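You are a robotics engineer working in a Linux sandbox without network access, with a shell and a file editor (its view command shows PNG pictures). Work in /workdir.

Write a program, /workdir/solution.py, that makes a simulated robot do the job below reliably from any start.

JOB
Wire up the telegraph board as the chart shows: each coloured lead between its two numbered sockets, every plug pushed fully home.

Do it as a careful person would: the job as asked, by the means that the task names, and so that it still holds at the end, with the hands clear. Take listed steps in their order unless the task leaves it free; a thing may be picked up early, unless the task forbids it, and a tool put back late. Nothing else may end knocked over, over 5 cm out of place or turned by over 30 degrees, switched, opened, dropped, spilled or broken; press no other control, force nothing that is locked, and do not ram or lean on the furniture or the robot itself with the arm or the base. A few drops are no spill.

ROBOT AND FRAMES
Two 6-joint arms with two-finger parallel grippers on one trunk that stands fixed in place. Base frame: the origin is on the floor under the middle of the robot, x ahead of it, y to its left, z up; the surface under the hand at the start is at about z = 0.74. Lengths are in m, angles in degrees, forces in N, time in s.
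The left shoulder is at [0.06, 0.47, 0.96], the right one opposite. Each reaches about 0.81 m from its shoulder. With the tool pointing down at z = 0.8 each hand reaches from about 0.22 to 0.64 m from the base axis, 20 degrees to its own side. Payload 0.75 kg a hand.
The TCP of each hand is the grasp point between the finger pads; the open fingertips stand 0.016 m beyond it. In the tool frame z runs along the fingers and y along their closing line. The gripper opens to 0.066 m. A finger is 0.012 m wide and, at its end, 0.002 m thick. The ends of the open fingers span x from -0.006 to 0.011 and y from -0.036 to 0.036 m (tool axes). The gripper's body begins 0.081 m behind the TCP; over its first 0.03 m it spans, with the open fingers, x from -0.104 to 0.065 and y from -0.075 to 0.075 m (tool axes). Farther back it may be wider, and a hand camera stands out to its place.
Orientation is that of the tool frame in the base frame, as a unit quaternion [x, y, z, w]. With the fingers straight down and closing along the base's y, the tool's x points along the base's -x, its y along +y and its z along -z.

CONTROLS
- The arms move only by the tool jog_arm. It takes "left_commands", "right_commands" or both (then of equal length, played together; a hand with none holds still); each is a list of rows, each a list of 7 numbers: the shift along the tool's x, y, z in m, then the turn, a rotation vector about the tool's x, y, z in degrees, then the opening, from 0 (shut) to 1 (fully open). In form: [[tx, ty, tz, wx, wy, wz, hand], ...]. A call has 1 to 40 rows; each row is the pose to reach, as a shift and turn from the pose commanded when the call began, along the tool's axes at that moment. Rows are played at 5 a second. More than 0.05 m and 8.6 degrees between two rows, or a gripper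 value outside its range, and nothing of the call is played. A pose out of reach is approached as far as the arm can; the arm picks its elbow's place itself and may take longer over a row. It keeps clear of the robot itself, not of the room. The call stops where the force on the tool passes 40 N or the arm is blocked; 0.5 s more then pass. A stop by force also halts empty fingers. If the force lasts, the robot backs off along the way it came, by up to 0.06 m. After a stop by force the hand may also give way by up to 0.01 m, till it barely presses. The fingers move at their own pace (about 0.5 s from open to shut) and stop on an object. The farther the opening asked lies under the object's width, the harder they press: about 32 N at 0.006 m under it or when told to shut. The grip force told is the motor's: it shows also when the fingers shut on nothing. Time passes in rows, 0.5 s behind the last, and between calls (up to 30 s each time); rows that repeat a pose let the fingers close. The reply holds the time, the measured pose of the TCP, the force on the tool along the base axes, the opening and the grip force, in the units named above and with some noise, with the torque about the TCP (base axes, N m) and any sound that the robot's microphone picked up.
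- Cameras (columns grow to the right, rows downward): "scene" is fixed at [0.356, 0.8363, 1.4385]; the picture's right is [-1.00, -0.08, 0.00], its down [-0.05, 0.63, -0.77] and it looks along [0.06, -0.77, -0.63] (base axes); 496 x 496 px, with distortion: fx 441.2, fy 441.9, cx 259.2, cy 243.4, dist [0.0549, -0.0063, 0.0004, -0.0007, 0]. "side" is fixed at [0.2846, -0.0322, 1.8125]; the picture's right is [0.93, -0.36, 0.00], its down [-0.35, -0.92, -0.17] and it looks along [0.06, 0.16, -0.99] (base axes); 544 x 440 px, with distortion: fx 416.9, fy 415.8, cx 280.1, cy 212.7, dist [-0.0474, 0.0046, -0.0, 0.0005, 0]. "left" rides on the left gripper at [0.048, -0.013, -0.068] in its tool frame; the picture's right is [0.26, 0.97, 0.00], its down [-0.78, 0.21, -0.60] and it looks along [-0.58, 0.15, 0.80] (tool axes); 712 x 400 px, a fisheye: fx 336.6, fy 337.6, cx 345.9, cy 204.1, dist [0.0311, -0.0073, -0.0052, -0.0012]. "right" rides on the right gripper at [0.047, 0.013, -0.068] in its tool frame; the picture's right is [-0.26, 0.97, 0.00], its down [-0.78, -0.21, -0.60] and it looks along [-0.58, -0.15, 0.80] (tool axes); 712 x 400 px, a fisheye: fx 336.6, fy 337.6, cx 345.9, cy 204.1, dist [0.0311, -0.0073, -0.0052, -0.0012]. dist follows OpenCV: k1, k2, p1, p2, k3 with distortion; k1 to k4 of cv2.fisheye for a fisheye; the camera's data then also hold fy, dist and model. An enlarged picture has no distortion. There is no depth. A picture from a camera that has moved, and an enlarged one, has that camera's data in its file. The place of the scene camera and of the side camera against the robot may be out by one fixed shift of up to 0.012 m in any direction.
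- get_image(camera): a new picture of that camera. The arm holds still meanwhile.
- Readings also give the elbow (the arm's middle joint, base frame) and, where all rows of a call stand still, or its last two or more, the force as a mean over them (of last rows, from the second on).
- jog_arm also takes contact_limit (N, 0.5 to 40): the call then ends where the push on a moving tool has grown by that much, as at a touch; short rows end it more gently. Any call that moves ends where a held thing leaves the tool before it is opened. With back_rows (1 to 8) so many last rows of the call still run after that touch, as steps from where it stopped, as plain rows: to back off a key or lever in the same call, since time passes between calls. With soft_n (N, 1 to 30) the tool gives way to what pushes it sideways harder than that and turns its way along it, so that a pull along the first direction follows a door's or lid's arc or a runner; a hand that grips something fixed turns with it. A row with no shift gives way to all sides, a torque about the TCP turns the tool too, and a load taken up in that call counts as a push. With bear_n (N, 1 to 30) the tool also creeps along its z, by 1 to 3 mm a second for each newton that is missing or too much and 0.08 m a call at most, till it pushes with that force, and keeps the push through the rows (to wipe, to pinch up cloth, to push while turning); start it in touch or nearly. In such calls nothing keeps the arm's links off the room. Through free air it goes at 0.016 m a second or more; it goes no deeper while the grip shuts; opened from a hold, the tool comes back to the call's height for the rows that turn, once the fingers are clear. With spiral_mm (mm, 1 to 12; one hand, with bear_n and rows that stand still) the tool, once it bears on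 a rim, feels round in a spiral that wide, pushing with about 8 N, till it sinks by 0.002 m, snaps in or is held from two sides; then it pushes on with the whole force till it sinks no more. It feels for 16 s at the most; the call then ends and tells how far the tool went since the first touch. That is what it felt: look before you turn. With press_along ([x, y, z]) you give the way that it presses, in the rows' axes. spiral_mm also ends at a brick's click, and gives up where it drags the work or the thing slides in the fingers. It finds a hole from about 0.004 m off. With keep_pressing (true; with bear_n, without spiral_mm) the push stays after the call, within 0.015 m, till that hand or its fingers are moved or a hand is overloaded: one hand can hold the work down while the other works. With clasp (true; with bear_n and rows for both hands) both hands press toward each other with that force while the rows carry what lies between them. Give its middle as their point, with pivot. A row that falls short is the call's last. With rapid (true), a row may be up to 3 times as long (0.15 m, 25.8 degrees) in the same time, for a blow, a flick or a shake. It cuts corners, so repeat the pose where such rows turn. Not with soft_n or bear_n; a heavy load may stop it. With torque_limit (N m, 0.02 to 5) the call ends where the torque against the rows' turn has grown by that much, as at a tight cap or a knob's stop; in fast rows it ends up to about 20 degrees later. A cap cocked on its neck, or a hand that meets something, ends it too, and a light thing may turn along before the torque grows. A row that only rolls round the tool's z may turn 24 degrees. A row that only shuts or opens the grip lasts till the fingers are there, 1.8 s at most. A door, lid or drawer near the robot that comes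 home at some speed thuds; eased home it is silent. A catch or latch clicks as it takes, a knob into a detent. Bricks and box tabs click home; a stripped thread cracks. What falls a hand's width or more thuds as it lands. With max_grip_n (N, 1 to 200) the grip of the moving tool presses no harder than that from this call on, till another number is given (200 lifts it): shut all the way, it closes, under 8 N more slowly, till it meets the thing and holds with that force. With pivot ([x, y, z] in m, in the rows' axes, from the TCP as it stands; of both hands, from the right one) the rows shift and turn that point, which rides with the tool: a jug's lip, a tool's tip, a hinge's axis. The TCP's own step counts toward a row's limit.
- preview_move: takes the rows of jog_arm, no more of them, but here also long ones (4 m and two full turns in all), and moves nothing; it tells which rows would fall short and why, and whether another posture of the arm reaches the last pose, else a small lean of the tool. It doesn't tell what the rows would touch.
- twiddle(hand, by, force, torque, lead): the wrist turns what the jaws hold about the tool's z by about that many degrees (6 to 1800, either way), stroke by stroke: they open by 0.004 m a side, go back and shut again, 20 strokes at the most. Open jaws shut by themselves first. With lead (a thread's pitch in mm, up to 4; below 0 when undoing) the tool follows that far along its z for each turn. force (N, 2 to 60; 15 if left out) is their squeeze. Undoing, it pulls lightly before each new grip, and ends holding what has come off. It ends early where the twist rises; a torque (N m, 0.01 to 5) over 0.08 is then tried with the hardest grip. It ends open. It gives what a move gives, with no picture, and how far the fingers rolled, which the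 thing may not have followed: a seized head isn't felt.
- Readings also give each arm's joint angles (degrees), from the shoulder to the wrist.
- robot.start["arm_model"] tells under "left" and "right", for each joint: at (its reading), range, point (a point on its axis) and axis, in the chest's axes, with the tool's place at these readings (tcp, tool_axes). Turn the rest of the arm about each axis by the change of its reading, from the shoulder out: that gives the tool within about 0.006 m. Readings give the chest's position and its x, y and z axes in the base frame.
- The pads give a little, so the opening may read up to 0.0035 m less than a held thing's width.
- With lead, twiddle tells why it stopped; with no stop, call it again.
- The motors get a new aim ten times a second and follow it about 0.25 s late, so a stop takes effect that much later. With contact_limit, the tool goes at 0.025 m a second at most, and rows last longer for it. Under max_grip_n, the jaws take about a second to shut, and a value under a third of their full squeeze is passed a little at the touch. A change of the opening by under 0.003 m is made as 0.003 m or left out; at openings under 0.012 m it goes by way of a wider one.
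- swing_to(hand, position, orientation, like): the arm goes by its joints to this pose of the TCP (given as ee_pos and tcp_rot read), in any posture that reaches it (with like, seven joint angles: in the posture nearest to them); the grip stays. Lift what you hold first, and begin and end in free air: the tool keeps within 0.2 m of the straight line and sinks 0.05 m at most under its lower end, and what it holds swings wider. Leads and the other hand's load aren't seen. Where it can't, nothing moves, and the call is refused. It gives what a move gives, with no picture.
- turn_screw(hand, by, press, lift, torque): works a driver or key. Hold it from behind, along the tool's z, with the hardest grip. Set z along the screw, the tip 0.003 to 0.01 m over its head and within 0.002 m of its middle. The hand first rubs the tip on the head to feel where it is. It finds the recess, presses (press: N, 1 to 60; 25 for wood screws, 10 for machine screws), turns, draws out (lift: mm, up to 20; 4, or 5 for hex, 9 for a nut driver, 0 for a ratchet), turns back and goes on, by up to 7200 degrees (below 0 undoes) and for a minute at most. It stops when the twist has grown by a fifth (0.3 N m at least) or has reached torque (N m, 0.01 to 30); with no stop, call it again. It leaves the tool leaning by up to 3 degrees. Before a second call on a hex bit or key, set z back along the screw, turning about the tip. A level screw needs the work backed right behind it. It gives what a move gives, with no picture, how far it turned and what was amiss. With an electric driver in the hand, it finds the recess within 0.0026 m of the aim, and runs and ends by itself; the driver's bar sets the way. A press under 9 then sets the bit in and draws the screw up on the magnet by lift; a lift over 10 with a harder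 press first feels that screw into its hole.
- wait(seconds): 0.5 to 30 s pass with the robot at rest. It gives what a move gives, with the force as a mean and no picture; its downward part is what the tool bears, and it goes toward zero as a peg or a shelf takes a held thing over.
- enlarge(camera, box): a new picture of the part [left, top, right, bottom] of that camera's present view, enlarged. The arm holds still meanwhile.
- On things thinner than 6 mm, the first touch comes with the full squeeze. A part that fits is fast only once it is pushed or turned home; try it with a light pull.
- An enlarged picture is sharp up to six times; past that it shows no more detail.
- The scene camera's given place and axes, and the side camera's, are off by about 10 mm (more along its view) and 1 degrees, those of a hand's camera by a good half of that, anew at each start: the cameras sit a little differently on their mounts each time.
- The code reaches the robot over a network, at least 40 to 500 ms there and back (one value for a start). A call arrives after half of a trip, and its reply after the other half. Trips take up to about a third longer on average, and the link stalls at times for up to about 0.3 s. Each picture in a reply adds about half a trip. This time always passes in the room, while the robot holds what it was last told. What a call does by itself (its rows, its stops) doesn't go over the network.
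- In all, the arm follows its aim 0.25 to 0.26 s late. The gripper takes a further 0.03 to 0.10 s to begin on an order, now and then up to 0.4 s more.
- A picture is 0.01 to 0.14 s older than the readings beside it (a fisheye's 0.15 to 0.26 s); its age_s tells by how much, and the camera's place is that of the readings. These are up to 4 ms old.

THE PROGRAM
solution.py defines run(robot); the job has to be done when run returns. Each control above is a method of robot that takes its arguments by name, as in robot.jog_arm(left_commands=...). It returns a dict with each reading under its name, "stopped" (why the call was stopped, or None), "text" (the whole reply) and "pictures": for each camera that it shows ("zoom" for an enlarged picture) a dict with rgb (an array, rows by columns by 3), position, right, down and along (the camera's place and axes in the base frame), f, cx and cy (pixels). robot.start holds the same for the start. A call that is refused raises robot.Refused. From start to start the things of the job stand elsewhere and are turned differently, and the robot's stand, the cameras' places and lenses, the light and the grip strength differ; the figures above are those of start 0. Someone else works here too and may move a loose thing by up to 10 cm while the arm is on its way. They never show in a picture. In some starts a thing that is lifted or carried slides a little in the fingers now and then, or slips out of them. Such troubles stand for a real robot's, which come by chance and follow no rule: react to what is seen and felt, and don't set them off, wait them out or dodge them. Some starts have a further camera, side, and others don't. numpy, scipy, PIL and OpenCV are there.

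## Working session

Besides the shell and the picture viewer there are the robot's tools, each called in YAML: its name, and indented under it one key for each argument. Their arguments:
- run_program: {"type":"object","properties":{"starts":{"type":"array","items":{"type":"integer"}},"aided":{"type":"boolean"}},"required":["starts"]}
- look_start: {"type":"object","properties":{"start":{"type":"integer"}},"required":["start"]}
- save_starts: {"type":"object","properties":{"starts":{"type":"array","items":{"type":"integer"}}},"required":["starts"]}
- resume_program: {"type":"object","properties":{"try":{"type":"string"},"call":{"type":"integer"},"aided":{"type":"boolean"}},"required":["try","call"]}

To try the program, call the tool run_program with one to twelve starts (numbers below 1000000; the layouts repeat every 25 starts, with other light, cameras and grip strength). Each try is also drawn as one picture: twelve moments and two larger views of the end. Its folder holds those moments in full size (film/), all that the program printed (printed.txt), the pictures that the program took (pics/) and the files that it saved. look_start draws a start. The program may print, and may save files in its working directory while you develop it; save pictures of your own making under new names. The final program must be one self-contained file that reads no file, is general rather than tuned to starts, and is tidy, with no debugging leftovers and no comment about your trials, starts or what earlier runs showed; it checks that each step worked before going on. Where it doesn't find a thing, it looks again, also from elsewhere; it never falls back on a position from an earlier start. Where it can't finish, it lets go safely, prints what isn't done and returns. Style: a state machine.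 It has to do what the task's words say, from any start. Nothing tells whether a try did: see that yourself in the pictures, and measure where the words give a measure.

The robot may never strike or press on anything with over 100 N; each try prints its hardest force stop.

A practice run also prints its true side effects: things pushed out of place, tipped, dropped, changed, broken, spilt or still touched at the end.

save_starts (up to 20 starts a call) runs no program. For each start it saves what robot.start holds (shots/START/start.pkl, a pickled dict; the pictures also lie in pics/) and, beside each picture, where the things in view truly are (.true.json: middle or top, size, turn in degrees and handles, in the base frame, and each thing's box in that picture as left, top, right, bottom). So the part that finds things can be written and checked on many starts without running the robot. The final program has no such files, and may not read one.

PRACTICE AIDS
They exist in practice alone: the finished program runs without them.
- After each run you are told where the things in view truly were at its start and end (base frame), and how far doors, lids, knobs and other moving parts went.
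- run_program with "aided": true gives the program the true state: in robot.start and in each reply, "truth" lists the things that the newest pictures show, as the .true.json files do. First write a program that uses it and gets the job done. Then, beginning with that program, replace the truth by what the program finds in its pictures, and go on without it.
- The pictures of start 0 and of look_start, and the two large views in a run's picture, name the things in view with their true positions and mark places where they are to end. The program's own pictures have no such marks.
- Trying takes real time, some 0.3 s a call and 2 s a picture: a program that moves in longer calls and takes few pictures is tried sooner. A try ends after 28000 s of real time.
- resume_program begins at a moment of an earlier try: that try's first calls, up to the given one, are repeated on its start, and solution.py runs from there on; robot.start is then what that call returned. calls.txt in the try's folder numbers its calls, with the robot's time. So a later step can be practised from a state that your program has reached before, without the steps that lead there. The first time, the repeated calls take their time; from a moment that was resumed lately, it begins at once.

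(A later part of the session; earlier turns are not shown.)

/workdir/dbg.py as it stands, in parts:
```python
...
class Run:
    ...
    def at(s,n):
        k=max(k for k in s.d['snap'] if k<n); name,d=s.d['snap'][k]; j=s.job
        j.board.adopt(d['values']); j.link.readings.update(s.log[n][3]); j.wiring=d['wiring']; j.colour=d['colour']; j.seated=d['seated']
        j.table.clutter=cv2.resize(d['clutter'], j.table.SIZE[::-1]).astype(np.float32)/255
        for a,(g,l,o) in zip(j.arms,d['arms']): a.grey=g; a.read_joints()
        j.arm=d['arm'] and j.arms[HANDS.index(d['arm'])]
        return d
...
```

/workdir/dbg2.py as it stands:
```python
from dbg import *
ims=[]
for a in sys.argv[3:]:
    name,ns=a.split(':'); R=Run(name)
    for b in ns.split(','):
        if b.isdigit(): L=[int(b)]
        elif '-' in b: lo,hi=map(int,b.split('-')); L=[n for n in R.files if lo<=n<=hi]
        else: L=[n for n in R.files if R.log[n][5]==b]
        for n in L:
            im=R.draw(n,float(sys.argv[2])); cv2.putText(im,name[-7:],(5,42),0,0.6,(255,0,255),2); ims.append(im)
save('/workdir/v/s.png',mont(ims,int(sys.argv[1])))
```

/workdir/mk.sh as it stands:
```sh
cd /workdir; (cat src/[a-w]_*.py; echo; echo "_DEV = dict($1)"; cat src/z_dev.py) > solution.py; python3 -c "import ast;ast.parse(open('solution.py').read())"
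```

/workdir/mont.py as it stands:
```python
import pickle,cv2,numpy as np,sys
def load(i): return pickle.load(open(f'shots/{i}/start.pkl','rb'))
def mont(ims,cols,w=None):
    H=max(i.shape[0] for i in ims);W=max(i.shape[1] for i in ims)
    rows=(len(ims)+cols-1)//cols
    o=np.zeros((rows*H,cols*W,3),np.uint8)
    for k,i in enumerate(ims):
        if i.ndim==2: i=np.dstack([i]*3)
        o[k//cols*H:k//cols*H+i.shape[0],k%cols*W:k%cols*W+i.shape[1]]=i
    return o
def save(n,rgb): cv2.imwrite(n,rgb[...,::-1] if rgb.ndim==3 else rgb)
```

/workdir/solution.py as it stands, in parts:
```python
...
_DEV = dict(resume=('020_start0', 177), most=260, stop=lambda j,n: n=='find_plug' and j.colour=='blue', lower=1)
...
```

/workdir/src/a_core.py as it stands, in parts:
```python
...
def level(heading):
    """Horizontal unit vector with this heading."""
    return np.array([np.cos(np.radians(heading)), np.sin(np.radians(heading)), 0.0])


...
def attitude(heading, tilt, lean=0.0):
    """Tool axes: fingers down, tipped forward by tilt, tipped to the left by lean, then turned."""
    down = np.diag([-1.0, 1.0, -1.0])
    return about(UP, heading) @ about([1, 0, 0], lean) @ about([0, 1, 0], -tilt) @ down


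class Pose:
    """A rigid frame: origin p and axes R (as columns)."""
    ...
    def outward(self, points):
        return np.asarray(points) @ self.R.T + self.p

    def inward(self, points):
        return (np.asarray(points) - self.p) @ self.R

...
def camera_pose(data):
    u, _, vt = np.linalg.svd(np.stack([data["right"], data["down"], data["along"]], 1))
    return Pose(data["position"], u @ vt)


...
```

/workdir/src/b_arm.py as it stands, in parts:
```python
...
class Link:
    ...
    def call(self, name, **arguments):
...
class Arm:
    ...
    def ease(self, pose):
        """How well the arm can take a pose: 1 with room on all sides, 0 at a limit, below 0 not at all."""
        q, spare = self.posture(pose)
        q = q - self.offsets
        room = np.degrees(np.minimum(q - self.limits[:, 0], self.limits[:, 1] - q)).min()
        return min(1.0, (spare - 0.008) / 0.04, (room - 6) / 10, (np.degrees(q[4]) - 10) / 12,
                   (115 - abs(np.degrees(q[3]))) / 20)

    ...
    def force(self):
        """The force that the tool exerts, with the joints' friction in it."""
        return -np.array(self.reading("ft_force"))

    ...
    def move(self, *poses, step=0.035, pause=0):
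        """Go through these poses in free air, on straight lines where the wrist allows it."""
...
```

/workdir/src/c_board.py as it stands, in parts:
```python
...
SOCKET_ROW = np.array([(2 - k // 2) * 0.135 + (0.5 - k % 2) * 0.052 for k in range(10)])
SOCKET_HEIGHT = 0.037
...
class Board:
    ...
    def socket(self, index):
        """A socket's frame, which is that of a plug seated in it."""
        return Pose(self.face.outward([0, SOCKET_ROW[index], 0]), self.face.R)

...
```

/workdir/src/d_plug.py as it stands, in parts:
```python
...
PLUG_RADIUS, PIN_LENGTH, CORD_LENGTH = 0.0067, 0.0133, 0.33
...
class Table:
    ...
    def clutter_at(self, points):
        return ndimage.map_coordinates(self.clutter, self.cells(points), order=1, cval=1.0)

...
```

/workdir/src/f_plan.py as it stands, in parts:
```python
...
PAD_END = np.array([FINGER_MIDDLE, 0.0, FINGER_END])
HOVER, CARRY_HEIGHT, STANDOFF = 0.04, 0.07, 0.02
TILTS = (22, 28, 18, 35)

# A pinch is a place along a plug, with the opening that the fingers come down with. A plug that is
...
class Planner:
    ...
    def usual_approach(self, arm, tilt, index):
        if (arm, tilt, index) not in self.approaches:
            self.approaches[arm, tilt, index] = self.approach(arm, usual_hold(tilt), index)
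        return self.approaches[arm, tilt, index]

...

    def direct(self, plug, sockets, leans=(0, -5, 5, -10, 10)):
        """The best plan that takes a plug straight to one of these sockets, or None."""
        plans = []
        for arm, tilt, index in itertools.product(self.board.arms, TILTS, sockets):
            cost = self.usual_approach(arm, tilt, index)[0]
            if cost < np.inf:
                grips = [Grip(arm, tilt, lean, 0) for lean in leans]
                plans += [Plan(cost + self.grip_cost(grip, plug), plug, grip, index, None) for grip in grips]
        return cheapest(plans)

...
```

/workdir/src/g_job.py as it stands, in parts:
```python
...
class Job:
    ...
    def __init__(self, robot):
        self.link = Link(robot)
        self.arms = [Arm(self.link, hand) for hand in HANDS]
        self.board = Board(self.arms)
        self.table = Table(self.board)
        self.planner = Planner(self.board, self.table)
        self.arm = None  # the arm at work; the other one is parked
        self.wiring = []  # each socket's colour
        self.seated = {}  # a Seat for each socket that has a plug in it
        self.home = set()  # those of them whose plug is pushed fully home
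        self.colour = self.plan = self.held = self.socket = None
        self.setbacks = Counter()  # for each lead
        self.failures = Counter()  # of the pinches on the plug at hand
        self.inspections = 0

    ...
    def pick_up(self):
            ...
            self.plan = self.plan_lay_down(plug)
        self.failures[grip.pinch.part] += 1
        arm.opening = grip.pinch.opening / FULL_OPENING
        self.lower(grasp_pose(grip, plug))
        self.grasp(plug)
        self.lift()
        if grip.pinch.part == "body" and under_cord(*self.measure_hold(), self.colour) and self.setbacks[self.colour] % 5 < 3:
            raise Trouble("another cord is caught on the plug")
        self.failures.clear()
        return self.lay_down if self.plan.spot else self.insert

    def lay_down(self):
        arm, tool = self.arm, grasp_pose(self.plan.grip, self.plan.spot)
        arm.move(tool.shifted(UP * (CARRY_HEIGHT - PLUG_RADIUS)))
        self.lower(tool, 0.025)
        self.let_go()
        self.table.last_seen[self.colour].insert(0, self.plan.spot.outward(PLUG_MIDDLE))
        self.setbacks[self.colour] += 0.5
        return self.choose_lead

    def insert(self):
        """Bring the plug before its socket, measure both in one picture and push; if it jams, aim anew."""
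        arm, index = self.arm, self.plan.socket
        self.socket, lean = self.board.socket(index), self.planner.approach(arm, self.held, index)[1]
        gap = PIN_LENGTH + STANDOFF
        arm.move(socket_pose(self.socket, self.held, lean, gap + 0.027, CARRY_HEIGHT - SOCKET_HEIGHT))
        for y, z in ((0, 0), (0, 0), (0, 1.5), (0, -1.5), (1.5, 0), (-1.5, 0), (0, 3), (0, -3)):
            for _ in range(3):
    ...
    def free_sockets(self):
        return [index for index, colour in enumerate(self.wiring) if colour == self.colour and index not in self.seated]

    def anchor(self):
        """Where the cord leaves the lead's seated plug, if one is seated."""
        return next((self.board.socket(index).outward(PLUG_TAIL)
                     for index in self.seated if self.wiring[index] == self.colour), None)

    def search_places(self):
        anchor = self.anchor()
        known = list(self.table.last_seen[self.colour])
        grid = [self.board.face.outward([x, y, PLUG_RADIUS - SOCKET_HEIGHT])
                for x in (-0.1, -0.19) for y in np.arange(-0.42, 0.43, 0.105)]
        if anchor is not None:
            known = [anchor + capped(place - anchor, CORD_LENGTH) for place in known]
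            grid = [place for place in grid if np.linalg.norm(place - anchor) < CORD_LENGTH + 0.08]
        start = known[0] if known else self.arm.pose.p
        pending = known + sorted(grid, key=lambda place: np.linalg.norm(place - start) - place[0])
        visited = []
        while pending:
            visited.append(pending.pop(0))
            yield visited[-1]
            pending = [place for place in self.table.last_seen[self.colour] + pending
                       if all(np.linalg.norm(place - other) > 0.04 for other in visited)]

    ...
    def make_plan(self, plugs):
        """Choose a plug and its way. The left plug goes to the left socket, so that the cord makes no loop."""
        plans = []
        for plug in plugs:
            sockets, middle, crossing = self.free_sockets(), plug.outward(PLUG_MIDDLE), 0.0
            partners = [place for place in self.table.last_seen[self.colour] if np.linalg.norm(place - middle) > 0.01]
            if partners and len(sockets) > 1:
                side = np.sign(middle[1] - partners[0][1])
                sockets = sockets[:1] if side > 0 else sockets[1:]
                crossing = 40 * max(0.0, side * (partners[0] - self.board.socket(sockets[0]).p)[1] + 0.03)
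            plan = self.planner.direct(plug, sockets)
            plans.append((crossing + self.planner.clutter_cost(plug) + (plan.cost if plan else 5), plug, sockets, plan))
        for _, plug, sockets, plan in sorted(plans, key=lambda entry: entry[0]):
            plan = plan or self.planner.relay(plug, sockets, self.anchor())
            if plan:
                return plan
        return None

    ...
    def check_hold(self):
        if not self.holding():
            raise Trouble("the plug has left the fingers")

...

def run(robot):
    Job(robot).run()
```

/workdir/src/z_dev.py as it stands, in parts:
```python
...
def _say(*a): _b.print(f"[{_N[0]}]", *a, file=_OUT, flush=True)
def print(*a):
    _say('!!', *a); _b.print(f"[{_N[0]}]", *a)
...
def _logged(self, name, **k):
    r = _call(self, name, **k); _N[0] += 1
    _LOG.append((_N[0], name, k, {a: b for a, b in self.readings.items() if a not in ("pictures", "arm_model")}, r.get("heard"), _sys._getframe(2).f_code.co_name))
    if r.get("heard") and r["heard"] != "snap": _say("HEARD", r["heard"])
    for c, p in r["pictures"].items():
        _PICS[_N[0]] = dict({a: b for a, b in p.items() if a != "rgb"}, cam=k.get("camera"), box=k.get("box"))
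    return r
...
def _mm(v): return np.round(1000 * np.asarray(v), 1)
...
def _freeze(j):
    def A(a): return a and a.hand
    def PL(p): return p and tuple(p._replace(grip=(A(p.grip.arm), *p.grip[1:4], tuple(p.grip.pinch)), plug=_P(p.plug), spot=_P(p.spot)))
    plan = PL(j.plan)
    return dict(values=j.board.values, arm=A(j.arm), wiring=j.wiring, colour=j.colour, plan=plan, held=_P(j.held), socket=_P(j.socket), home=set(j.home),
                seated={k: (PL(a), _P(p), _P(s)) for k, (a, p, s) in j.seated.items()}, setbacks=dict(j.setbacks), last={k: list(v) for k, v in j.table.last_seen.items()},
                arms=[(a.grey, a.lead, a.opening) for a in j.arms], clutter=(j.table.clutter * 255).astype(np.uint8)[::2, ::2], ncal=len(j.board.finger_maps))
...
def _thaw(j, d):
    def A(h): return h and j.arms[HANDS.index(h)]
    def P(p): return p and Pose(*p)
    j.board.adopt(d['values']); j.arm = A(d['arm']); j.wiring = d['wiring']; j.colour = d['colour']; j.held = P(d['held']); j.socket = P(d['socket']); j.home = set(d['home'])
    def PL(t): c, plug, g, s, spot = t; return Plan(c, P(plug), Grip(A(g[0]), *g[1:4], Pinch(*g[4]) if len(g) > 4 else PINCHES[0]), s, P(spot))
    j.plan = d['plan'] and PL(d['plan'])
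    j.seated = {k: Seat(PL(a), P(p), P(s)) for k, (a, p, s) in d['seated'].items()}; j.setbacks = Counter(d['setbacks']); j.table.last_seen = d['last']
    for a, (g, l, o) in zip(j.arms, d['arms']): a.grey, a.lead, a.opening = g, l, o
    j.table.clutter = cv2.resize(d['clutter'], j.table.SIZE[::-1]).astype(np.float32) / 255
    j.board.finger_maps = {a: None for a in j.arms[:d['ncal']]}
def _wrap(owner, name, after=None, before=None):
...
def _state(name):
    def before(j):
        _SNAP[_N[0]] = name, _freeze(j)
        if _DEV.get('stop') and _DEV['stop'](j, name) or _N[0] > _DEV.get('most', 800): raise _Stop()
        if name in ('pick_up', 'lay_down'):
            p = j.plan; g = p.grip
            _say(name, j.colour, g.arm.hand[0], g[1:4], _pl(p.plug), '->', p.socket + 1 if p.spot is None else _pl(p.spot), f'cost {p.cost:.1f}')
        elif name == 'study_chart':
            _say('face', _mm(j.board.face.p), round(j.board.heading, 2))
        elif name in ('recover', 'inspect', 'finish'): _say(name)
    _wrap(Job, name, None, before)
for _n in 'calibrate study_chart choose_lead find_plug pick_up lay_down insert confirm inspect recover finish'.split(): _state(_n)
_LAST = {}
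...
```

```bash
cd /workdir; cat runs/023*/out.txt | cut -c1-220; python3 dbg2.py 3 0.7 023_start0:186-300
```

```text
[184] pick_up green l (18, 0, 0) [470. 122. 747.] h67 -> [365.  -0. 748.] h-0 cost 1.3
[193]   lower [(6.0, 13.1), (6.0, 7.7), (6.0, 2.6), (2.6, 1.2), (1.2, 1.1)]
[194]   grasp ('cord', -0.04) w 0.0005 off [-20.7  -0.1  20.1] plug dz -0.5 open 17.8
[195] lay_down green l (18, 0, 0) [469. 123. 748.] h68 -> [365.  -0. 748.] h-0 cost 1.0
[203]   lower [(6.0, 20.6), (6.0, 14.8), (6.0, 8.6), (6.0, 1.3), (1.3, 0.5)]
[207] pick_up green r (28, 0, 0) [366.  40. 748.] h27 -> 8 cost 0.2
[210] !! pick_up: the plug is not under the hand
[210] recover
[218] pick_up green r (28, 0, 0) [365.  40. 748.] h26 -> 8 cost 0.2
[221] !! pick_up: the plug is not under the hand
[221] recover
[229] pick_up green r (28, 0, 0) [365.  40. 748.] h26 -> 8 cost 0.2
[232] !! pick_up: the plug is not under the hand
[232] recover
[238] pick_up green r (28, 0, 0) [366.  40. 747.] h27 -> 8 cost 0.2
[241] !! pick_up: the plug is not under the hand
[241] recover
[242] cpu 14.265420204 home [1, 3, 10] t 381.1
```

View /workdir/v/s.png

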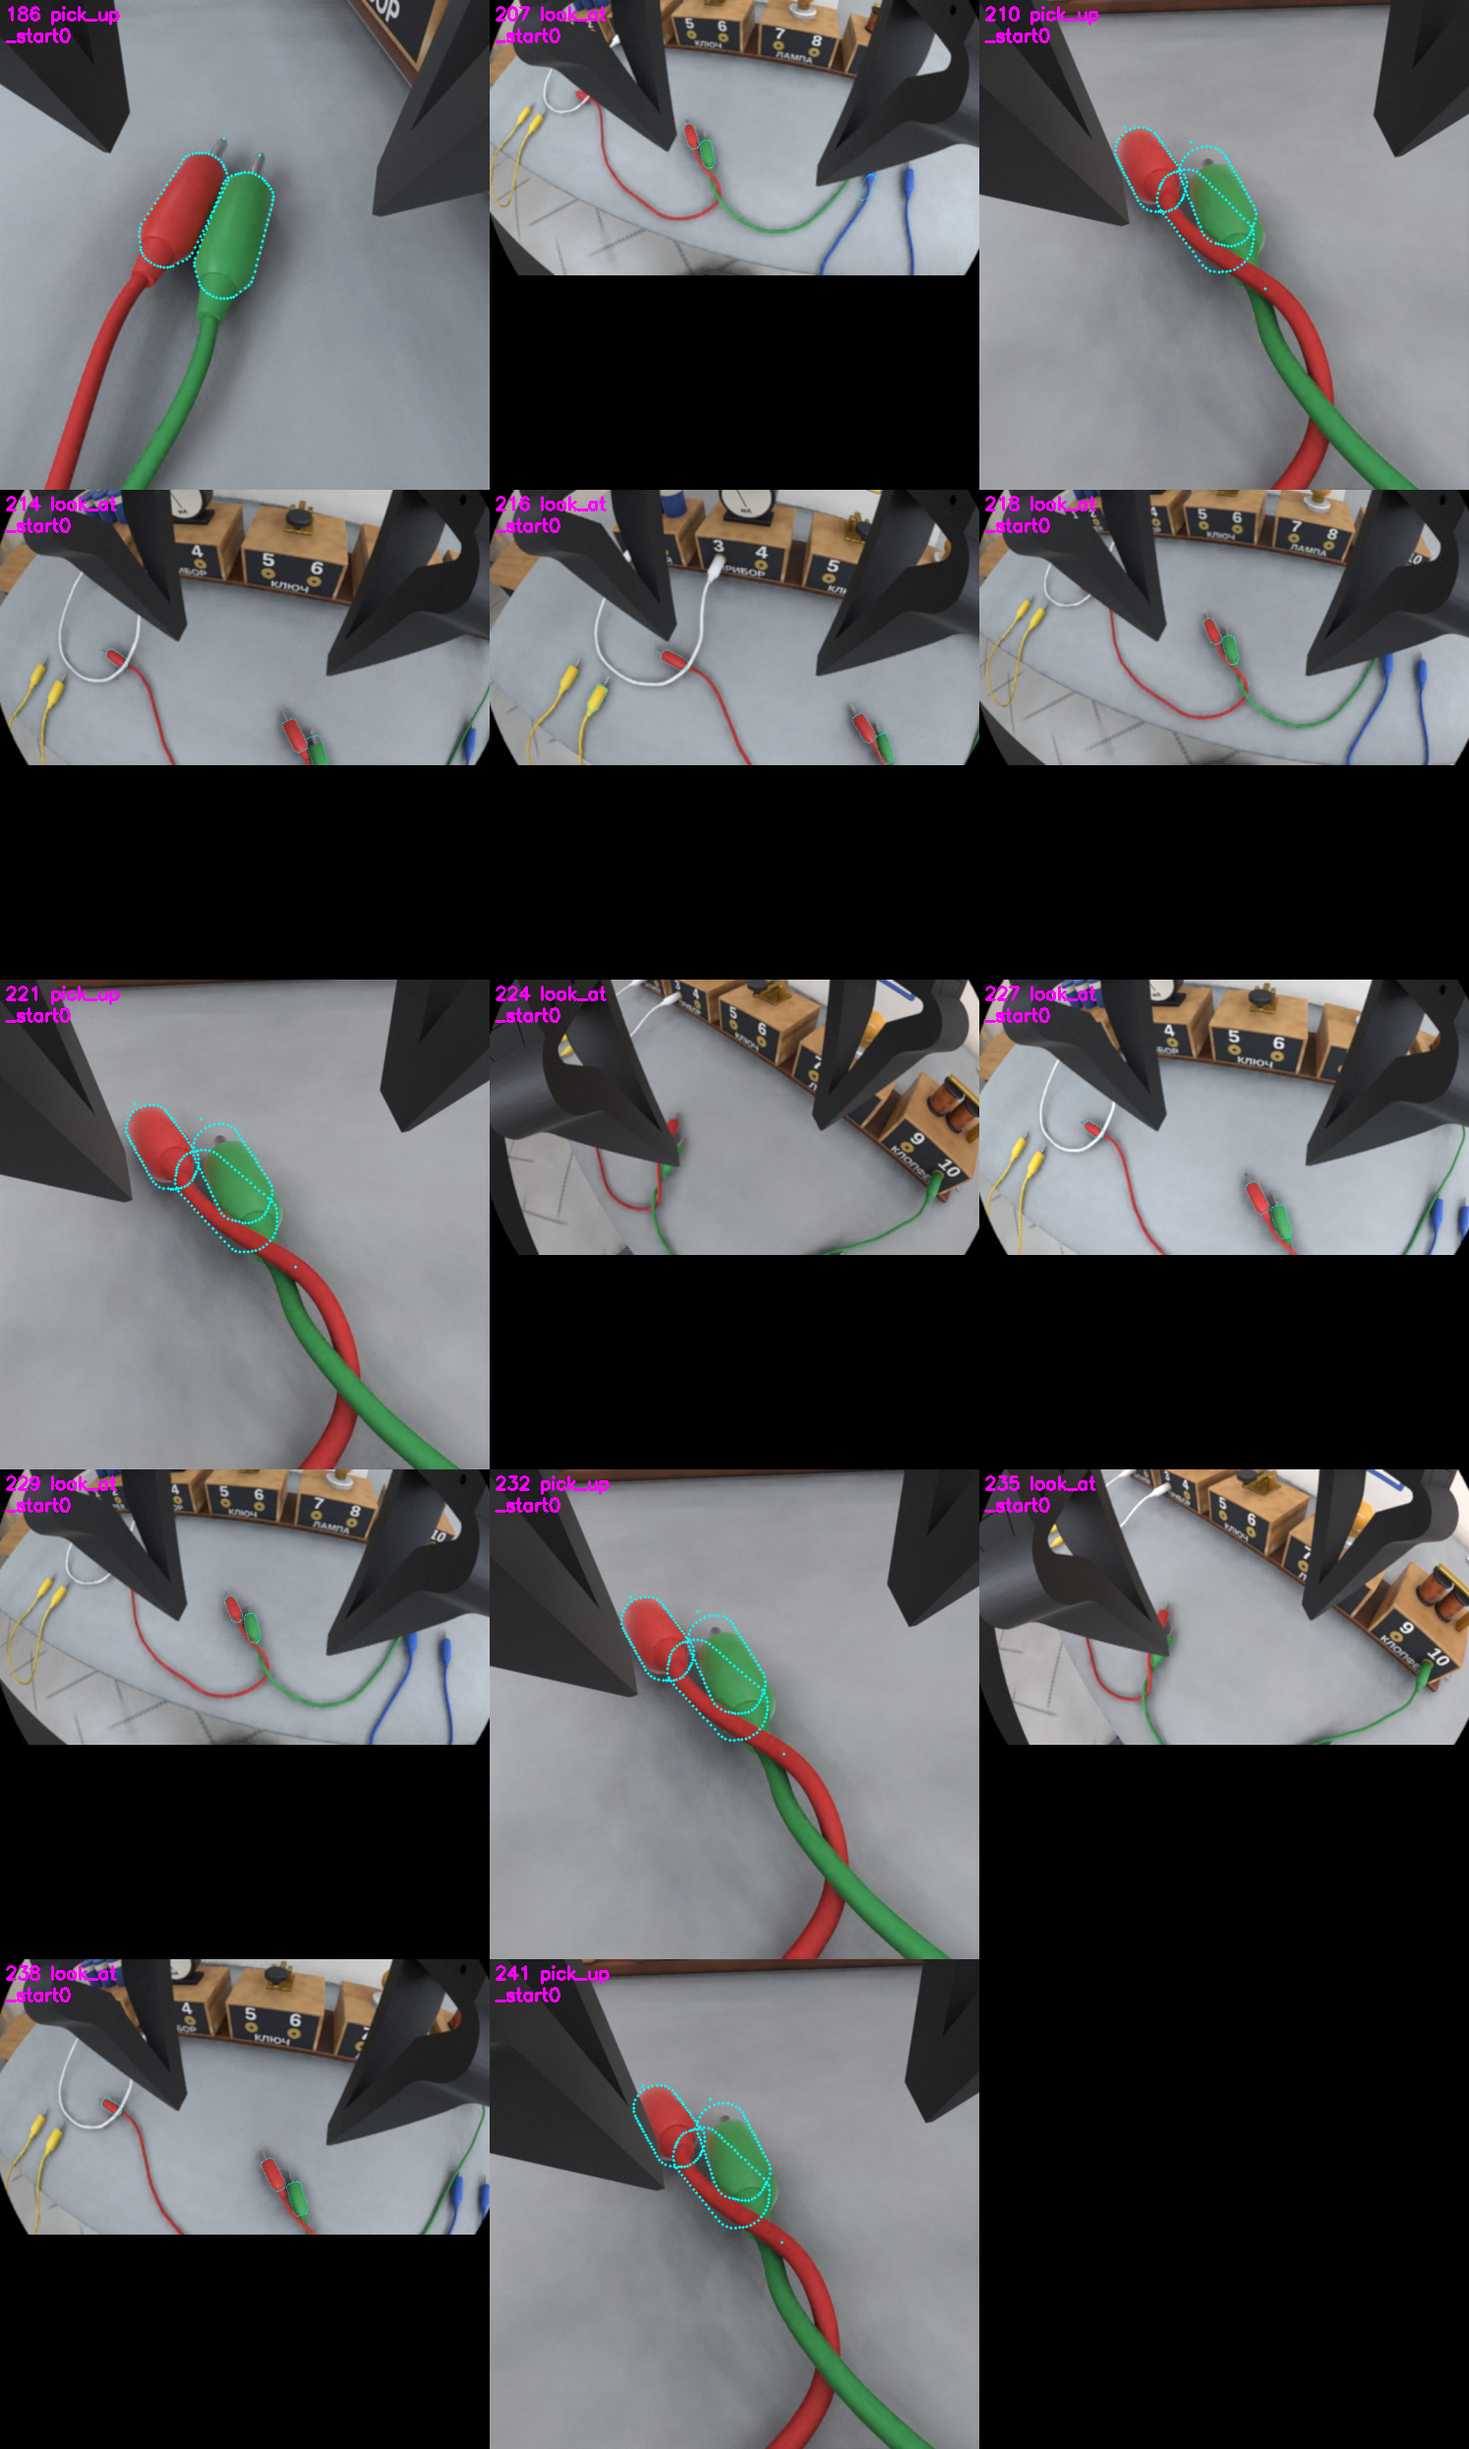

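```bash
cd /workdir; ls shots | tr '\n' ' '; ls shots/0 shots/0/pics; cat > t32.py <<'EOF'
import pickle,glob,cv2,numpy as np,sys,os
from mont import *
def over(p,res=0.0014):
    x,y=np.meshgrid(np.arange(0.56,0.19,-res),np.arange(0.52,-0.33,-res),indexing='ij')
    P=np.stack([x,y,0*x+0.743],-1)-p['position']; C=P@np.stack([p['right'],p['down'],p['along']],1)
    K=np.array([[p['f'],0,p['cx']],[0,p.get('fy',p['f']),p['cy']],[0,0,1.]])
    px=cv2.projectPoints(C.reshape(-1,3),np.zeros(3),np.zeros(3),K,np.array(p.get('dist',[0]*5),float))[0].reshape(*x.shape,2).astype(np.float32)
    return cv2.remap(p['rgb'],px[...,0],px[...,1],cv2.INTER_CUBIC)
ims=[]
for s in map(int,sys.argv[1:]):
    d=pickle.load(open(f'shots/{s}/start.pkl','rb')); im=over(d['pictures']['scene']); cv2.putText(im,str(s),(5,22),0,0.8,(255,0,255),2); ims.append(im)
save('v/s.png',mont(ims,3))
EOF
python3 t32.py $(seq 0 24)
```

```text
0 1 10 11 12 13 14 15 16 17 18 19 2 20 21 22 23 24 25 26 27 28 29 3 30 31 32 33 34 35 36 37 38 39 4 5 6 7 8 9 shots/0:
pics
start.pkl

shots/0/pics:
000_left.json
000_left.png
000_left.true.json
000_right.json
000_right.png
000_right.true.json
000_scene.json
000_scene.png
000_scene.true.json
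000_side.json
000_side.png
000_side.true.json
```

View /workdir/v/s.png

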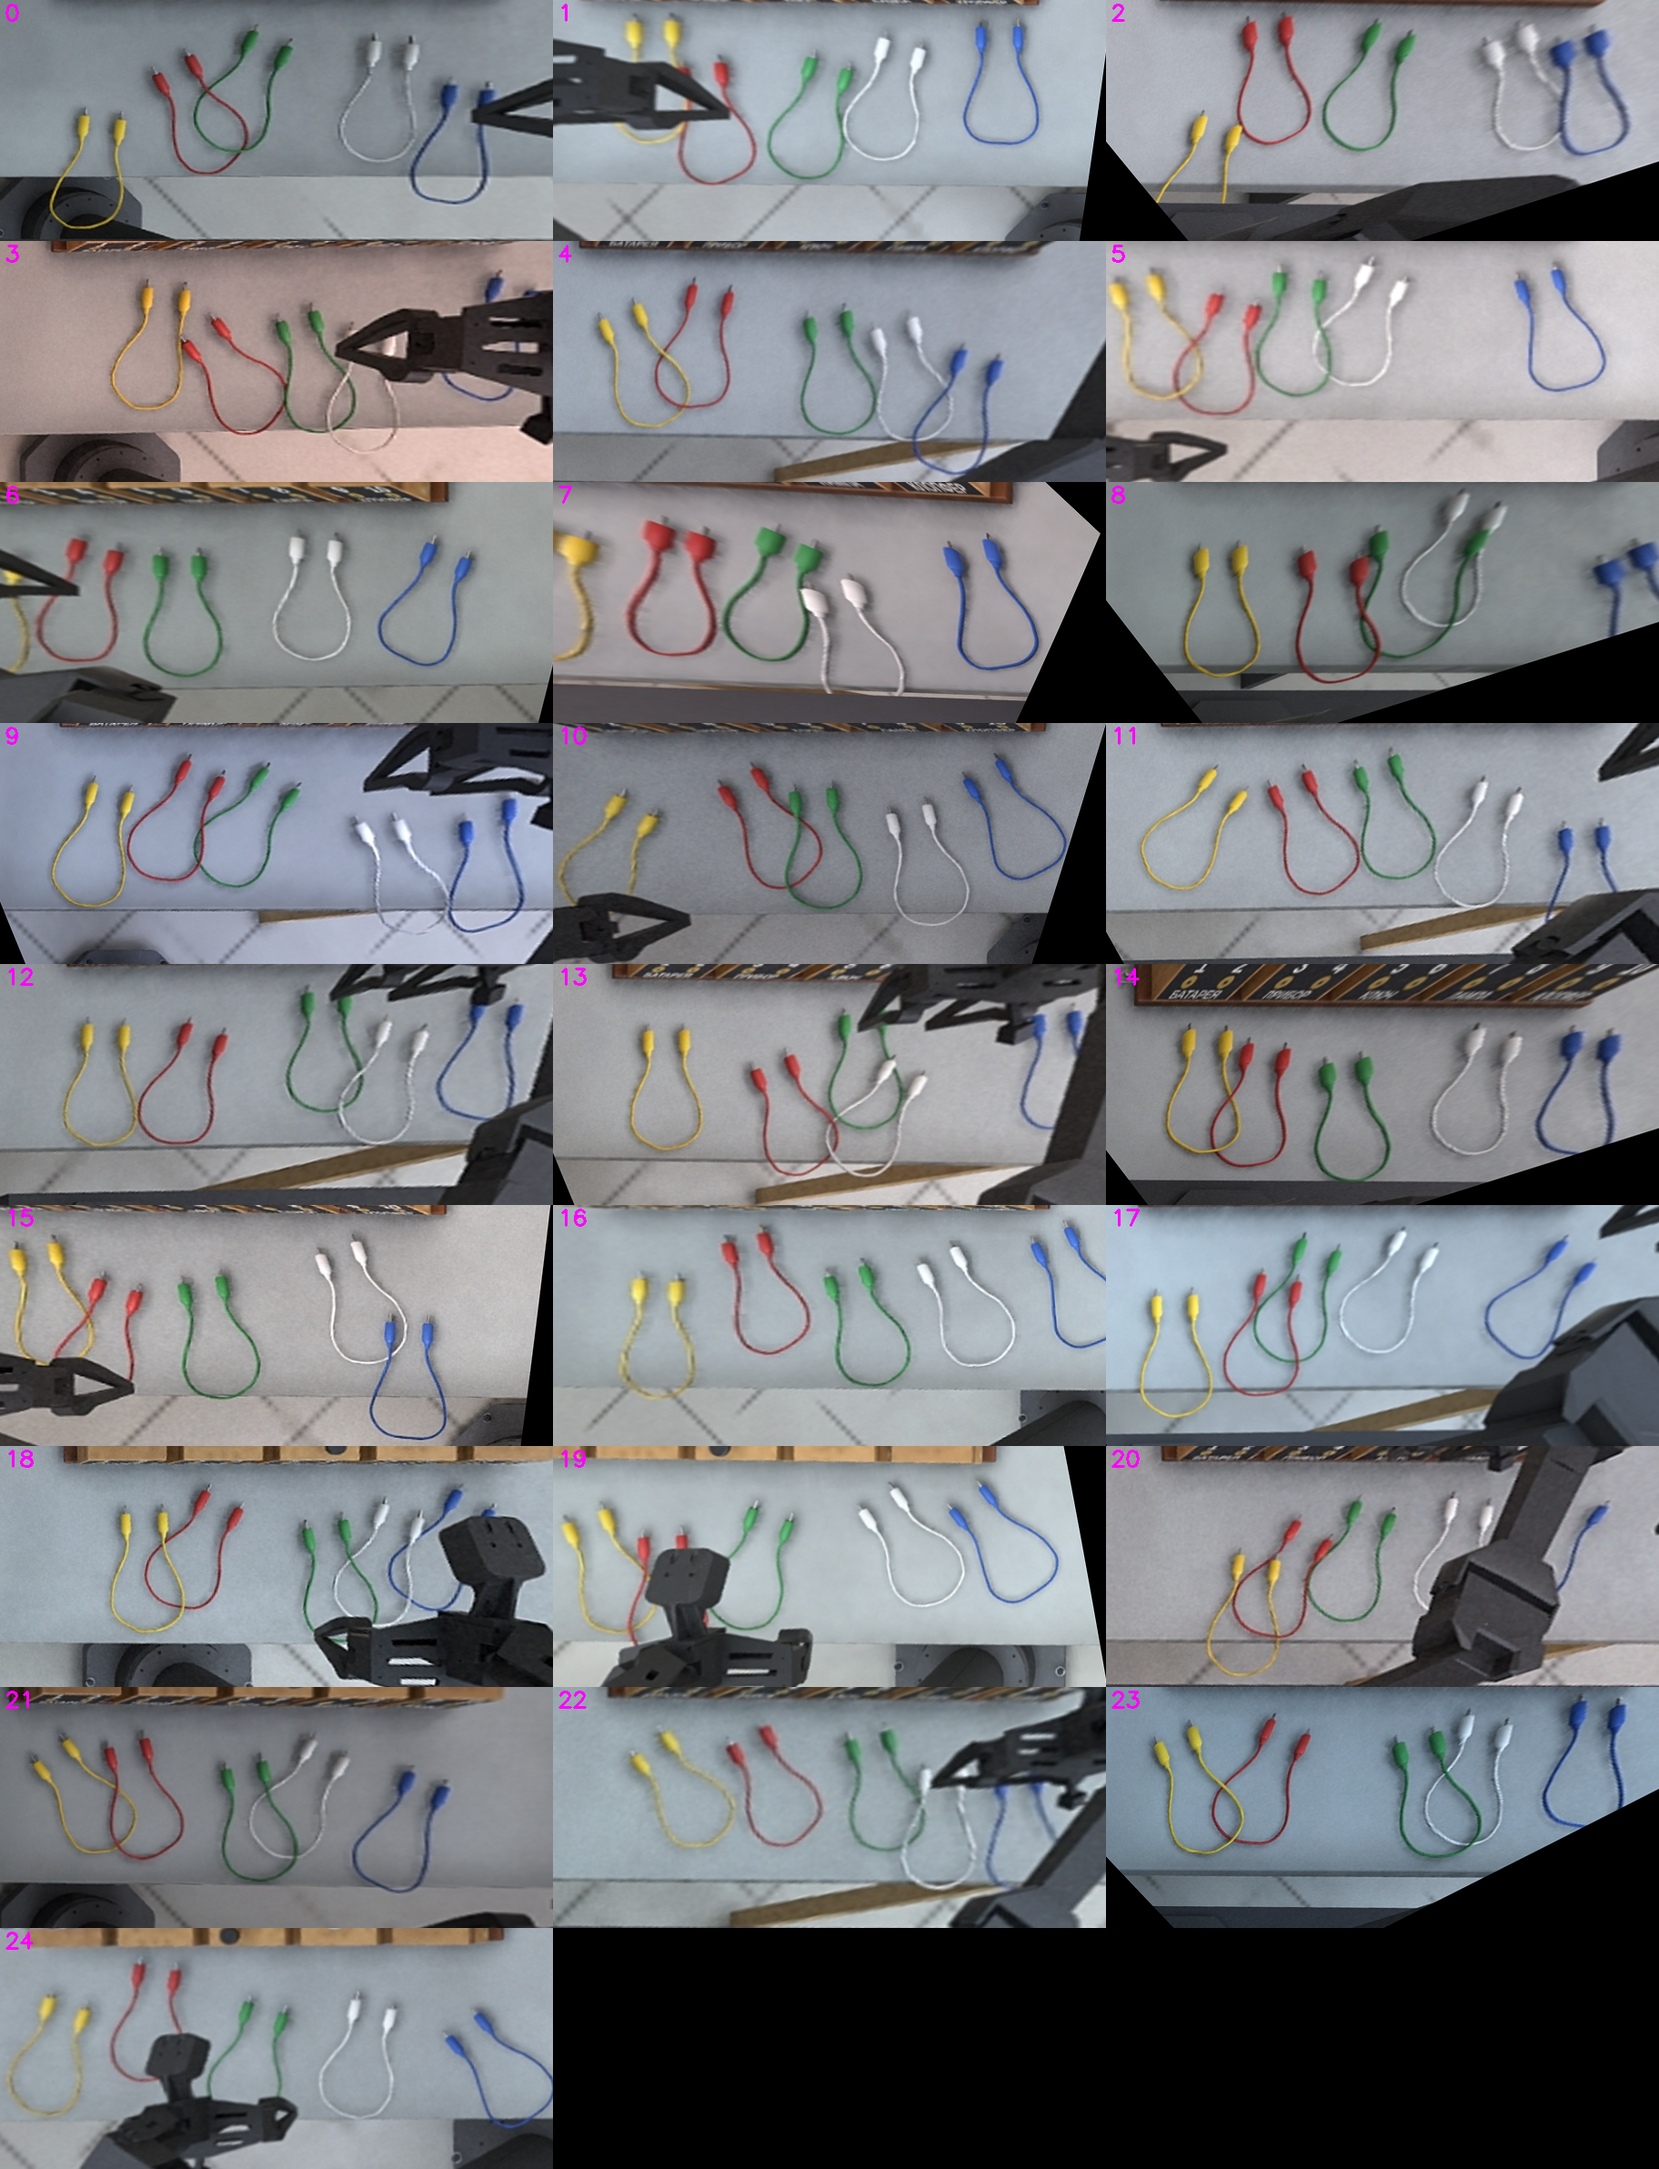

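```bash
cd /workdir && cat > t33.py <<'EOF'
from dbg import *
R=Run('020_start0'); R.at(177); j=R.job
ys=np.arange(0.5,-0.31,-0.05)
arm=j.arms[0]
print('links',[np.linalg.norm(arm.points[a]-arm.points[b]) for a,b in ((1,2),(2,4))],np.linalg.norm(arm.points[4]-arm.rest_tool.p),arm.points[1],np.degrees(arm.limits).T)
print('            ',' '.join(f'{y:5.2f}' for y in ys))
for z in (1.0,1.1,1.18):
  for h in (0,-45,-80,60):
    for tilt in (22,45,65):
        print(f'{z:.2f} {h:4d} {tilt:2d}',' '.join(f'{max(-1,arm.ease(Pose([0.42,y,z],attitude(h,tilt)))):5.1f}' for y in ys))
for a in j.arms: print(a.hand,[ (k+1,[round(j.planner.usual_approach(a,t,k)[0],1) for t in (22,35)]) for k in range(10)])
EOF
python3 t33.py
```

```text
links [np.float64(0.30582493358128926), np.float64(0.3000329815203655)] 0.19972546157162835 [0.1 0.5 1. ] [[-175. -104.    2. -175. -105. -175.]
 [ 175.   70.  178.  175.  126.  175.]]
              0.50  0.45  0.40  0.35  0.30  0.25  0.20  0.15  0.10  0.05  0.00 -0.05 -0.10 -0.15 -0.20 -0.25 -0.30
1.00    0 22   1.0   1.0   1.0   1.0   1.0   1.0   1.0   1.0   1.0   1.0   0.1  -0.9  -1.0  -1.0  -1.0  -1.0  -1.0
1.00    0 45   1.0   1.0   1.0   1.0   1.0   1.0   1.0   1.0   1.0   1.0   1.0   0.1  -1.0  -1.0  -1.0  -1.0  -1.0
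1.00    0 65  -1.0  -1.0  -0.0   0.6   1.0   1.0   1.0   1.0   1.0   1.0   1.0   0.9  -0.3  -1.0  -1.0  -1.0  -1.0
1.00  -45 22   1.0   1.0   1.0   1.0   1.0   1.0   1.0   1.0   1.0   1.0   0.8  -0.1  -1.0  -1.0  -1.0  -1.0  -1.0
1.00  -45 45   1.0   1.0   1.0   1.0   1.0   1.0   1.0   1.0   1.0   1.0   1.0   1.0   0.8  -0.3  -1.0  -1.0  -1.0
1.00  -45 65   1.0   1.0   1.0   1.0   0.6   0.0  -0.8  -1.0  -1.0  -1.0   0.0   0.2   0.6   1.0  -0.1  -1.0  -1.0
1.00  -80 22   1.0   1.0   1.0   1.0   1.0   1.0   1.0   1.0   1.0   1.0   0.6  -0.3  -1.0  -1.0  -1.0  -1.0  -1.0
1.00  -80 45   1.0   1.0   1.0   1.0   1.0   1.0   1.0   1.0   1.0   1.0   1.0   1.0   0.6  -0.4  -1.0  -1.0  -1.0
1.00  -80 65   1.0   1.0   1.0   1.0   1.0   1.0   1.0   1.0   1.0   1.0   1.0   1.0   1.0   0.8  -0.2  -1.0  -1.0
1.00   60 22   1.0   1.0   1.0   1.0   1.0   1.0   1.0   1.0   0.3  -0.7  -1.0  -1.0  -1.0  -1.0  -1.0  -1.0  -1.0
1.00   60 45   1.0   1.0   1.0   1.0   1.0   1.0   1.0   1.0  -0.0  -1.0  -1.0  -1.0  -1.0  -1.0  -1.0  -1.0  -1.0
1.00   60 65   1.0   1.0   1.0   1.0   1.0   1.0   1.0   0.8  -0.3  -1.0  -1.0  -1.0  -1.0  -1.0  -1.0  -1.0  -1.0
1.10    0 22   1.0   1.0   1.0   1.0   1.0   1.0   1.0   1.0   0.7  -0.1  -1.0  -1.0  -1.0  -1.0  -1.0  -1.0  -1.0
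1.10    0 45   1.0   1.0   1.0   1.0   1.0   1.0   1.0   1.0   1.0   1.0   0.2  -0.8  -1.0  -1.0  -1.0  -1.0  -1.0
1.10    0 65   0.5   0.4   1.0   1.0   1.0   1.0   1.0   1.0   1.0   1.0   1.0   0.1  -1.0  -1.0  -1.0  -1.0  -1.0
1.10  -45 22   1.0   1.0   1.0   1.0   1.0   1.0   1.0   1.0   1.0   0.5  -0.3  -1.0  -1.0  -1.0  -1.0  -1.0  -1.0
1.10  -45 45   1.0   1.0   1.0   1.0   1.0   1.0   1.0   1.0   1.0   1.0   1.0   0.7  -0.2  -1.0  -1.0  -1.0  -1.0
1.10  -45 65   1.0   1.0   1.0   1.0   1.0   1.0   0.5   0.0  -0.0   0.2   0.6   1.0   1.0   0.2  -0.8  -1.0  -1.0
1.10  -80 22   1.0   1.0   1.0   1.0   1.0   1.0   1.0   1.0   0.9   0.2  -0.5  -1.0  -1.0  -1.0  -1.0  -1.0  -1.0
1.10  -80 45   1.0   1.0   1.0   1.0   1.0   1.0   1.0   1.0   1.0   1.0   1.0   0.4  -0.4  -1.0  -1.0  -1.0  -1.0
1.10  -80 65   1.0   1.0   1.0   1.0   1.0   1.0   1.0   1.0   1.0   1.0   1.0   1.0   1.0   0.1  -0.9  -1.0  -1.0
1.10   60 22   1.0   1.0   1.0   1.0   1.0   1.0   0.8  -0.0  -0.8  -1.0  -1.0  -1.0  -1.0  -1.0  -1.0  -1.0  -1.0
1.10   60 45   1.0   1.0   1.0   1.0   1.0   1.0   0.8  -0.2  -1.0  -1.0  -1.0  -1.0  -1.0  -1.0  -1.0  -1.0  -1.0
1.10   60 65   1.0   1.0   1.0   1.0   1.0   1.0   0.5  -0.2  -0.9  -1.0  -1.0  -1.0  -1.0  -1.0  -1.0  -1.0  -1.0
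1.18    0 22   1.0   1.0   1.0   1.0   1.0   1.0   0.8   0.2  -0.5  -1.0  -1.0  -1.0  -1.0  -1.0  -1.0  -1.0  -1.0
1.18    0 45   1.0   1.0   1.0   1.0   1.0   1.0   1.0   1.0   0.9   0.1  -0.9  -1.0  -1.0  -1.0  -1.0  -1.0  -1.0
1.18    0 65   1.0   1.0   1.0   1.0   1.0   1.0   1.0   1.0   1.0   1.0   0.2  -0.8  -1.0  -1.0  -1.0  -1.0  -1.0
1.18  -45 22   1.0   1.0   1.0   1.0   1.0   1.0   1.0   0.6  -0.0  -0.7  -1.0  -1.0  -1.0  -1.0  -1.0  -1.0  -1.0
1.18  -45 45   1.0   1.0   1.0   1.0   1.0   1.0   1.0   1.0   1.0   1.0   0.5  -0.4  -1.0  -1.0  -1.0  -1.0  -1.0
1.18  -45 65   1.0   1.0   1.0   1.0   1.0   1.0   1.0   1.0   1.0   1.0   1.0   1.0   0.3  -0.6  -1.0  -1.0  -1.0
1.18  -80 22   0.8   1.0   1.0   1.0   1.0   1.0   0.7   0.3  -0.3  -1.0  -1.0  -1.0  -1.0  -1.0  -1.0  -1.0  -1.0
1.18  -80 45   0.9   1.0   1.0   1.0   1.0   1.0   1.0   1.0   1.0   0.8   0.1  -0.6  -1.0  -1.0  -1.0  -1.0  -1.0
1.18  -80 65   0.9   1.0   1.0   1.0   1.0   1.0   1.0   1.0   1.0   1.0   1.0   0.9   0.1  -0.8  -1.0  -1.0  -1.0
1.18   60 22   1.0   1.0   1.0   1.0   0.5  -0.2  -1.0  -1.0  -1.0  -1.0  -1.0  -1.0  -1.0  -1.0  -1.0  -1.0  -1.0
1.18   60 45   1.0   1.0   1.0   1.0   0.8   0.2  -1.0  -1.0  -1.0  -1.0  -1.0  -1.0  -1.0  -1.0  -1.0  -1.0  -1.0
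1.18   60 65   1.0   1.0   1.0   1.0   1.0   0.4  -0.2  -0.7  -1.0  -1.0  -1.0  -1.0  -1.0  -1.0  -1.0  -1.0  -1.0
left [(1, [np.float64(0.0), 0.6]), (2, [0.0, 0.2]), (3, [0.0, 0.1]), (4, [0.0, 0.0]), (5, [0.0, 0.0]), (6, [np.float64(0.2), 0.0]), (7, [inf, np.float64(1.2)]), (8, [inf, inf]), (9, [inf, inf]), (10, [inf, inf])]
right [(1, [inf, inf]), (2, [inf, inf]), (3, [inf, inf]), (4, [inf, inf]), (5, [inf, inf]), (6, [inf, inf]), (7, [inf, np.float64(0.6)]), (8, [np.float64(0.6), 0.0]), (9, [0.0, 0.0]), (10, [0.0, 0.0])]
```

```bash
cd /workdir && python3 - <<'EOF'
def rep(a,b):
    global s
    assert s.count(a)==1,(s.count(a),a); s=s.replace(a,b)
p='src/f_plan.py'; s=open(p).read()
rep('''HOVER, CARRY_HEIGHT, STANDOFF = 0.04, 0.07, 0.02
''','''HOVER, CARRY_HEIGHT, STANDOFF = 0.04, 0.07, 0.02
HANGING_HEIGHT = CORD_LENGTH + 0.11  # of a plug whose whole lead hangs clear of the table
''')
rep('''    def direct(self''','''    def aloft(self, arm, x, y, height):
        """A pose from which a held lead hangs down over this place before the board, or as near as the arm gets."""
        R = attitude(-40 * arm.side, 45)
        point = self.board.face.outward([x, y, height - SOCKET_HEIGHT]) + 0.035 * level(-40 * arm.side)
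        poses = (Pose(point + [0, arm.side * more, 0] - R @ PAD_END, R) for more in np.arange(0, 0.4, 0.01))
        return next(pose for pose in poses if arm.ease(pose) > 0.2)

    def airing(self, arm, plug, goal, socket):
        """Poses that draw a lead up until it hangs free, and poses that lay it down from its free end on.

        The free plug is to land in a clear place near its socket, while the held one goes on to a goal.
        """
        start, goal = self.board.face.inward(plug.p)[1], self.board.face.inward(goal)[1]
        bed = np.stack(np.meshgrid(np.arange(-0.16, -0.09, 0.003), np.arange(-0.025, 0.026, 0.003), -SOCKET_HEIGHT), -1)

        def cost(y):
            return (5 * self.table.clutter_at(self.board.face.outward(bed + [0, y, 0])).mean()
                    + 3 * abs(y - SOCKET_ROW[socket]) + 10 * max(0.0, 0.09 - abs(y - goal), abs(y - goal) - 0.2))

        y = min((y for y in np.arange(-0.36, 0.37, 0.01) if arm.side * self.board.face.outward([0, y, 0])[1] > 0), key=cost)
        rise = [self.aloft(arm, -0.15, start, height) for height in (0.2, 0.32, HANGING_HEIGHT)]
        return rise, [self.aloft(arm, x, y + part * (goal - y), height) for x, part, height in (
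            (-0.11, 0, HANGING_HEIGHT), (-0.12, 0, 0.35), (-0.22, 0.15, 0.26), (-0.22, 0.7, 0.16))]

    def direct(self''')
open(p,'w').write(s)

p='src/g_job.py'; s=open(p).read()
rep('''        self.setbacks = Counter()  # for each lead
''','''        self.uppermost = None  # the lead that was last drawn free and laid on top of the others
        self.setbacks = Counter()  # for each lead
''')
rep('''        self.failures.clear()
        return self.lay_down if self.plan.spot else self.insert
''','''        self.failures.clear()
        return self.draw_free if self.buried() else self.lay_down if self.plan.spot else self.insert

    def draw_free(self):
        """Raise the lead until it hangs clear of all others, then lay its other end down on top of them."""
        arm, plan = self.arm, self.plan
        goal = plan.spot.p if plan.spot else self.board.socket(plan.socket).p
        other = next(index for index in self.free_sockets() if index != plan.socket)
        rise, descent = self.planner.airing(arm, plan.plug, goal, other)
        for pose in rise:
            arm.move(pose, step=0.02)
            self.check_hold()
        arm.move(descent[0], step=0.02, pause=5)
        arm.move(*descent[1:], step=0.015)
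        self.uppermost = self.colour
        self.table.last_seen[self.colour] = [self.board.face.outward(
            [-0.14, self.board.face.inward(descent[1].p)[1], PLUG_RADIUS - SOCKET_HEIGHT])]
        return self.lay_down if plan.spot else self.insert
''')
rep('''    def search_places(self):''','''    def buried(self):
        """Whether the lead is loose at both ends and may still lie under another or be hooked round it."""
        return self.uppermost != self.colour and self.anchor() is None

    def search_places(self):''')
rep('''            if partners and len(sockets) > 1:''','''            if partners and len(sockets) > 1 and not self.buried():''')
open(p,'w').write(s)

p='src/z_dev.py'; s=open(p).read()
rep("pick_up lay_down insert","pick_up draw_free lay_down insert")
rep("elif name in ('recover', 'inspect', 'finish')","elif name in ('recover', 'inspect', 'finish', 'draw_free')")
rep("home=set(j.home),","home=set(j.home), top=j.uppermost,")
rep("j.home = set(d['home'])","j.home = set(d['home']); j.uppermost = d.get('top')")
rep('''def run(robot):''','''def _watch(r, m, arm, *a, **k):
    if _sys._getframe(2).f_code.co_name == 'draw_free':
        if _DEV.get('film'): _say('  up', _mm(arm.pose.p).round(), arm.force.round(), arm.width); arm.link.call('get_image', camera='scene')
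_wrap(Arm, 'move', _watch)
def run(robot):''')
open(p,'w').write(s)
EOF
cat > sc.py <<'EOF'
from dbg import *
ims=[]
for a in sys.argv[3:]:
    R=Run(a)
    for n in R.files:
        if R.d['pics'][n]['cam']=='scene':
            im=cv2.imread(R.files[n])[...,::-1].copy(); s=float(sys.argv[2]); im=cv2.resize(im,None,fx=s,fy=s,interpolation=cv2.INTER_AREA if s<1 else cv2.INTER_CUBIC); cv2.putText(im,f'{a[-7:]} {n}',(5,20),0,0.6,(255,0,255),2); ims.append(im)
save('/workdir/v/s.png',mont(ims,int(sys.argv[1])))
EOF
sh mk.sh "resume=('020_start0', 109), most=260, stop=lambda j,n: n=='find_plug' and j.colour=='blue', film=1"
```

```text
(no output)
```

resume_program:
  try: "020_start0"
  call: 109

```text
start 0: the program ran to its end; ended at 318 s after 106 calls; force stops 0; side effects: none; picture: runs/024_start0/film.png
truly, at the start (base frame, m): red lead middle [0.334, 0.211, 0.743]; red plug middle [0.415, 0.289, 0.746], turned -61.0 degrees; red plug middle [0.443, 0.241, 0.747], turned -62.0 degrees; blue lead middle [0.285, -0.162, 0.742]; blue plug middle [0.397, -0.15, 0.746], turned -98.0 degrees; blue plug middle [0.39, -0.205, 0.746], turned -98.0 degrees; green lead middle [0.367, 0.169, 0.744]; green plug middle [0.479, 0.151, 0.746], turned -114.0 degrees; green plug middle [0.456, 0.1, 0.746], turned -113.0 degrees; yellow lead middle [0.24, 0.386, 0.734]; yellow plug middle [0.352, 0.402, 0.747], turned -97.0 degrees; yellow plug middle [0.345, 0.347, 0.747], turned -96.0 degrees; white lead middle [0.352, -0.05, 0.743]; white plug middle [0.463, -0.032, 0.746], turned -95.0 degrees; white plug middle [0.458, -0.088, 0.746], turned -95.0 degrees
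truly, at the end (base frame, m): red lead middle [0.385, 0.163, 0.743]; red plug middle [0.417, 0.287, 0.746], turned -24.0 degrees; red plug middle [0.451, 0.233, 0.746], turned -23.0 degrees; blue lead middle [0.285, -0.162, 0.742]; blue plug middle [0.397, -0.15, 0.746], turned -98.0 degrees; blue plug middle [0.39, -0.205, 0.746], turned -98.0 degrees; green lead middle [0.423, -0.13, 0.76]; green plug middle [0.532, -0.061, 0.776], turned -90.0 degrees; green plug middle [0.531, -0.196, 0.776], turned -90.0 degrees; yellow lead middle [0.241, 0.386, 0.734]; yellow plug middle [0.352, 0.402, 0.747], turned -97.0 degrees; yellow plug middle [0.345, 0.347, 0.747], turned -96.0 degrees; white lead middle [0.424, 0.328, 0.756]; white plug middle [0.532, 0.396, 0.776], turned -90.0 degrees; white plug middle [0.531, 0.261, 0.776], turned -90.0 degrees; wiring chart middle [0.844, 0.089, 0.873], turned -98.0 degrees
```

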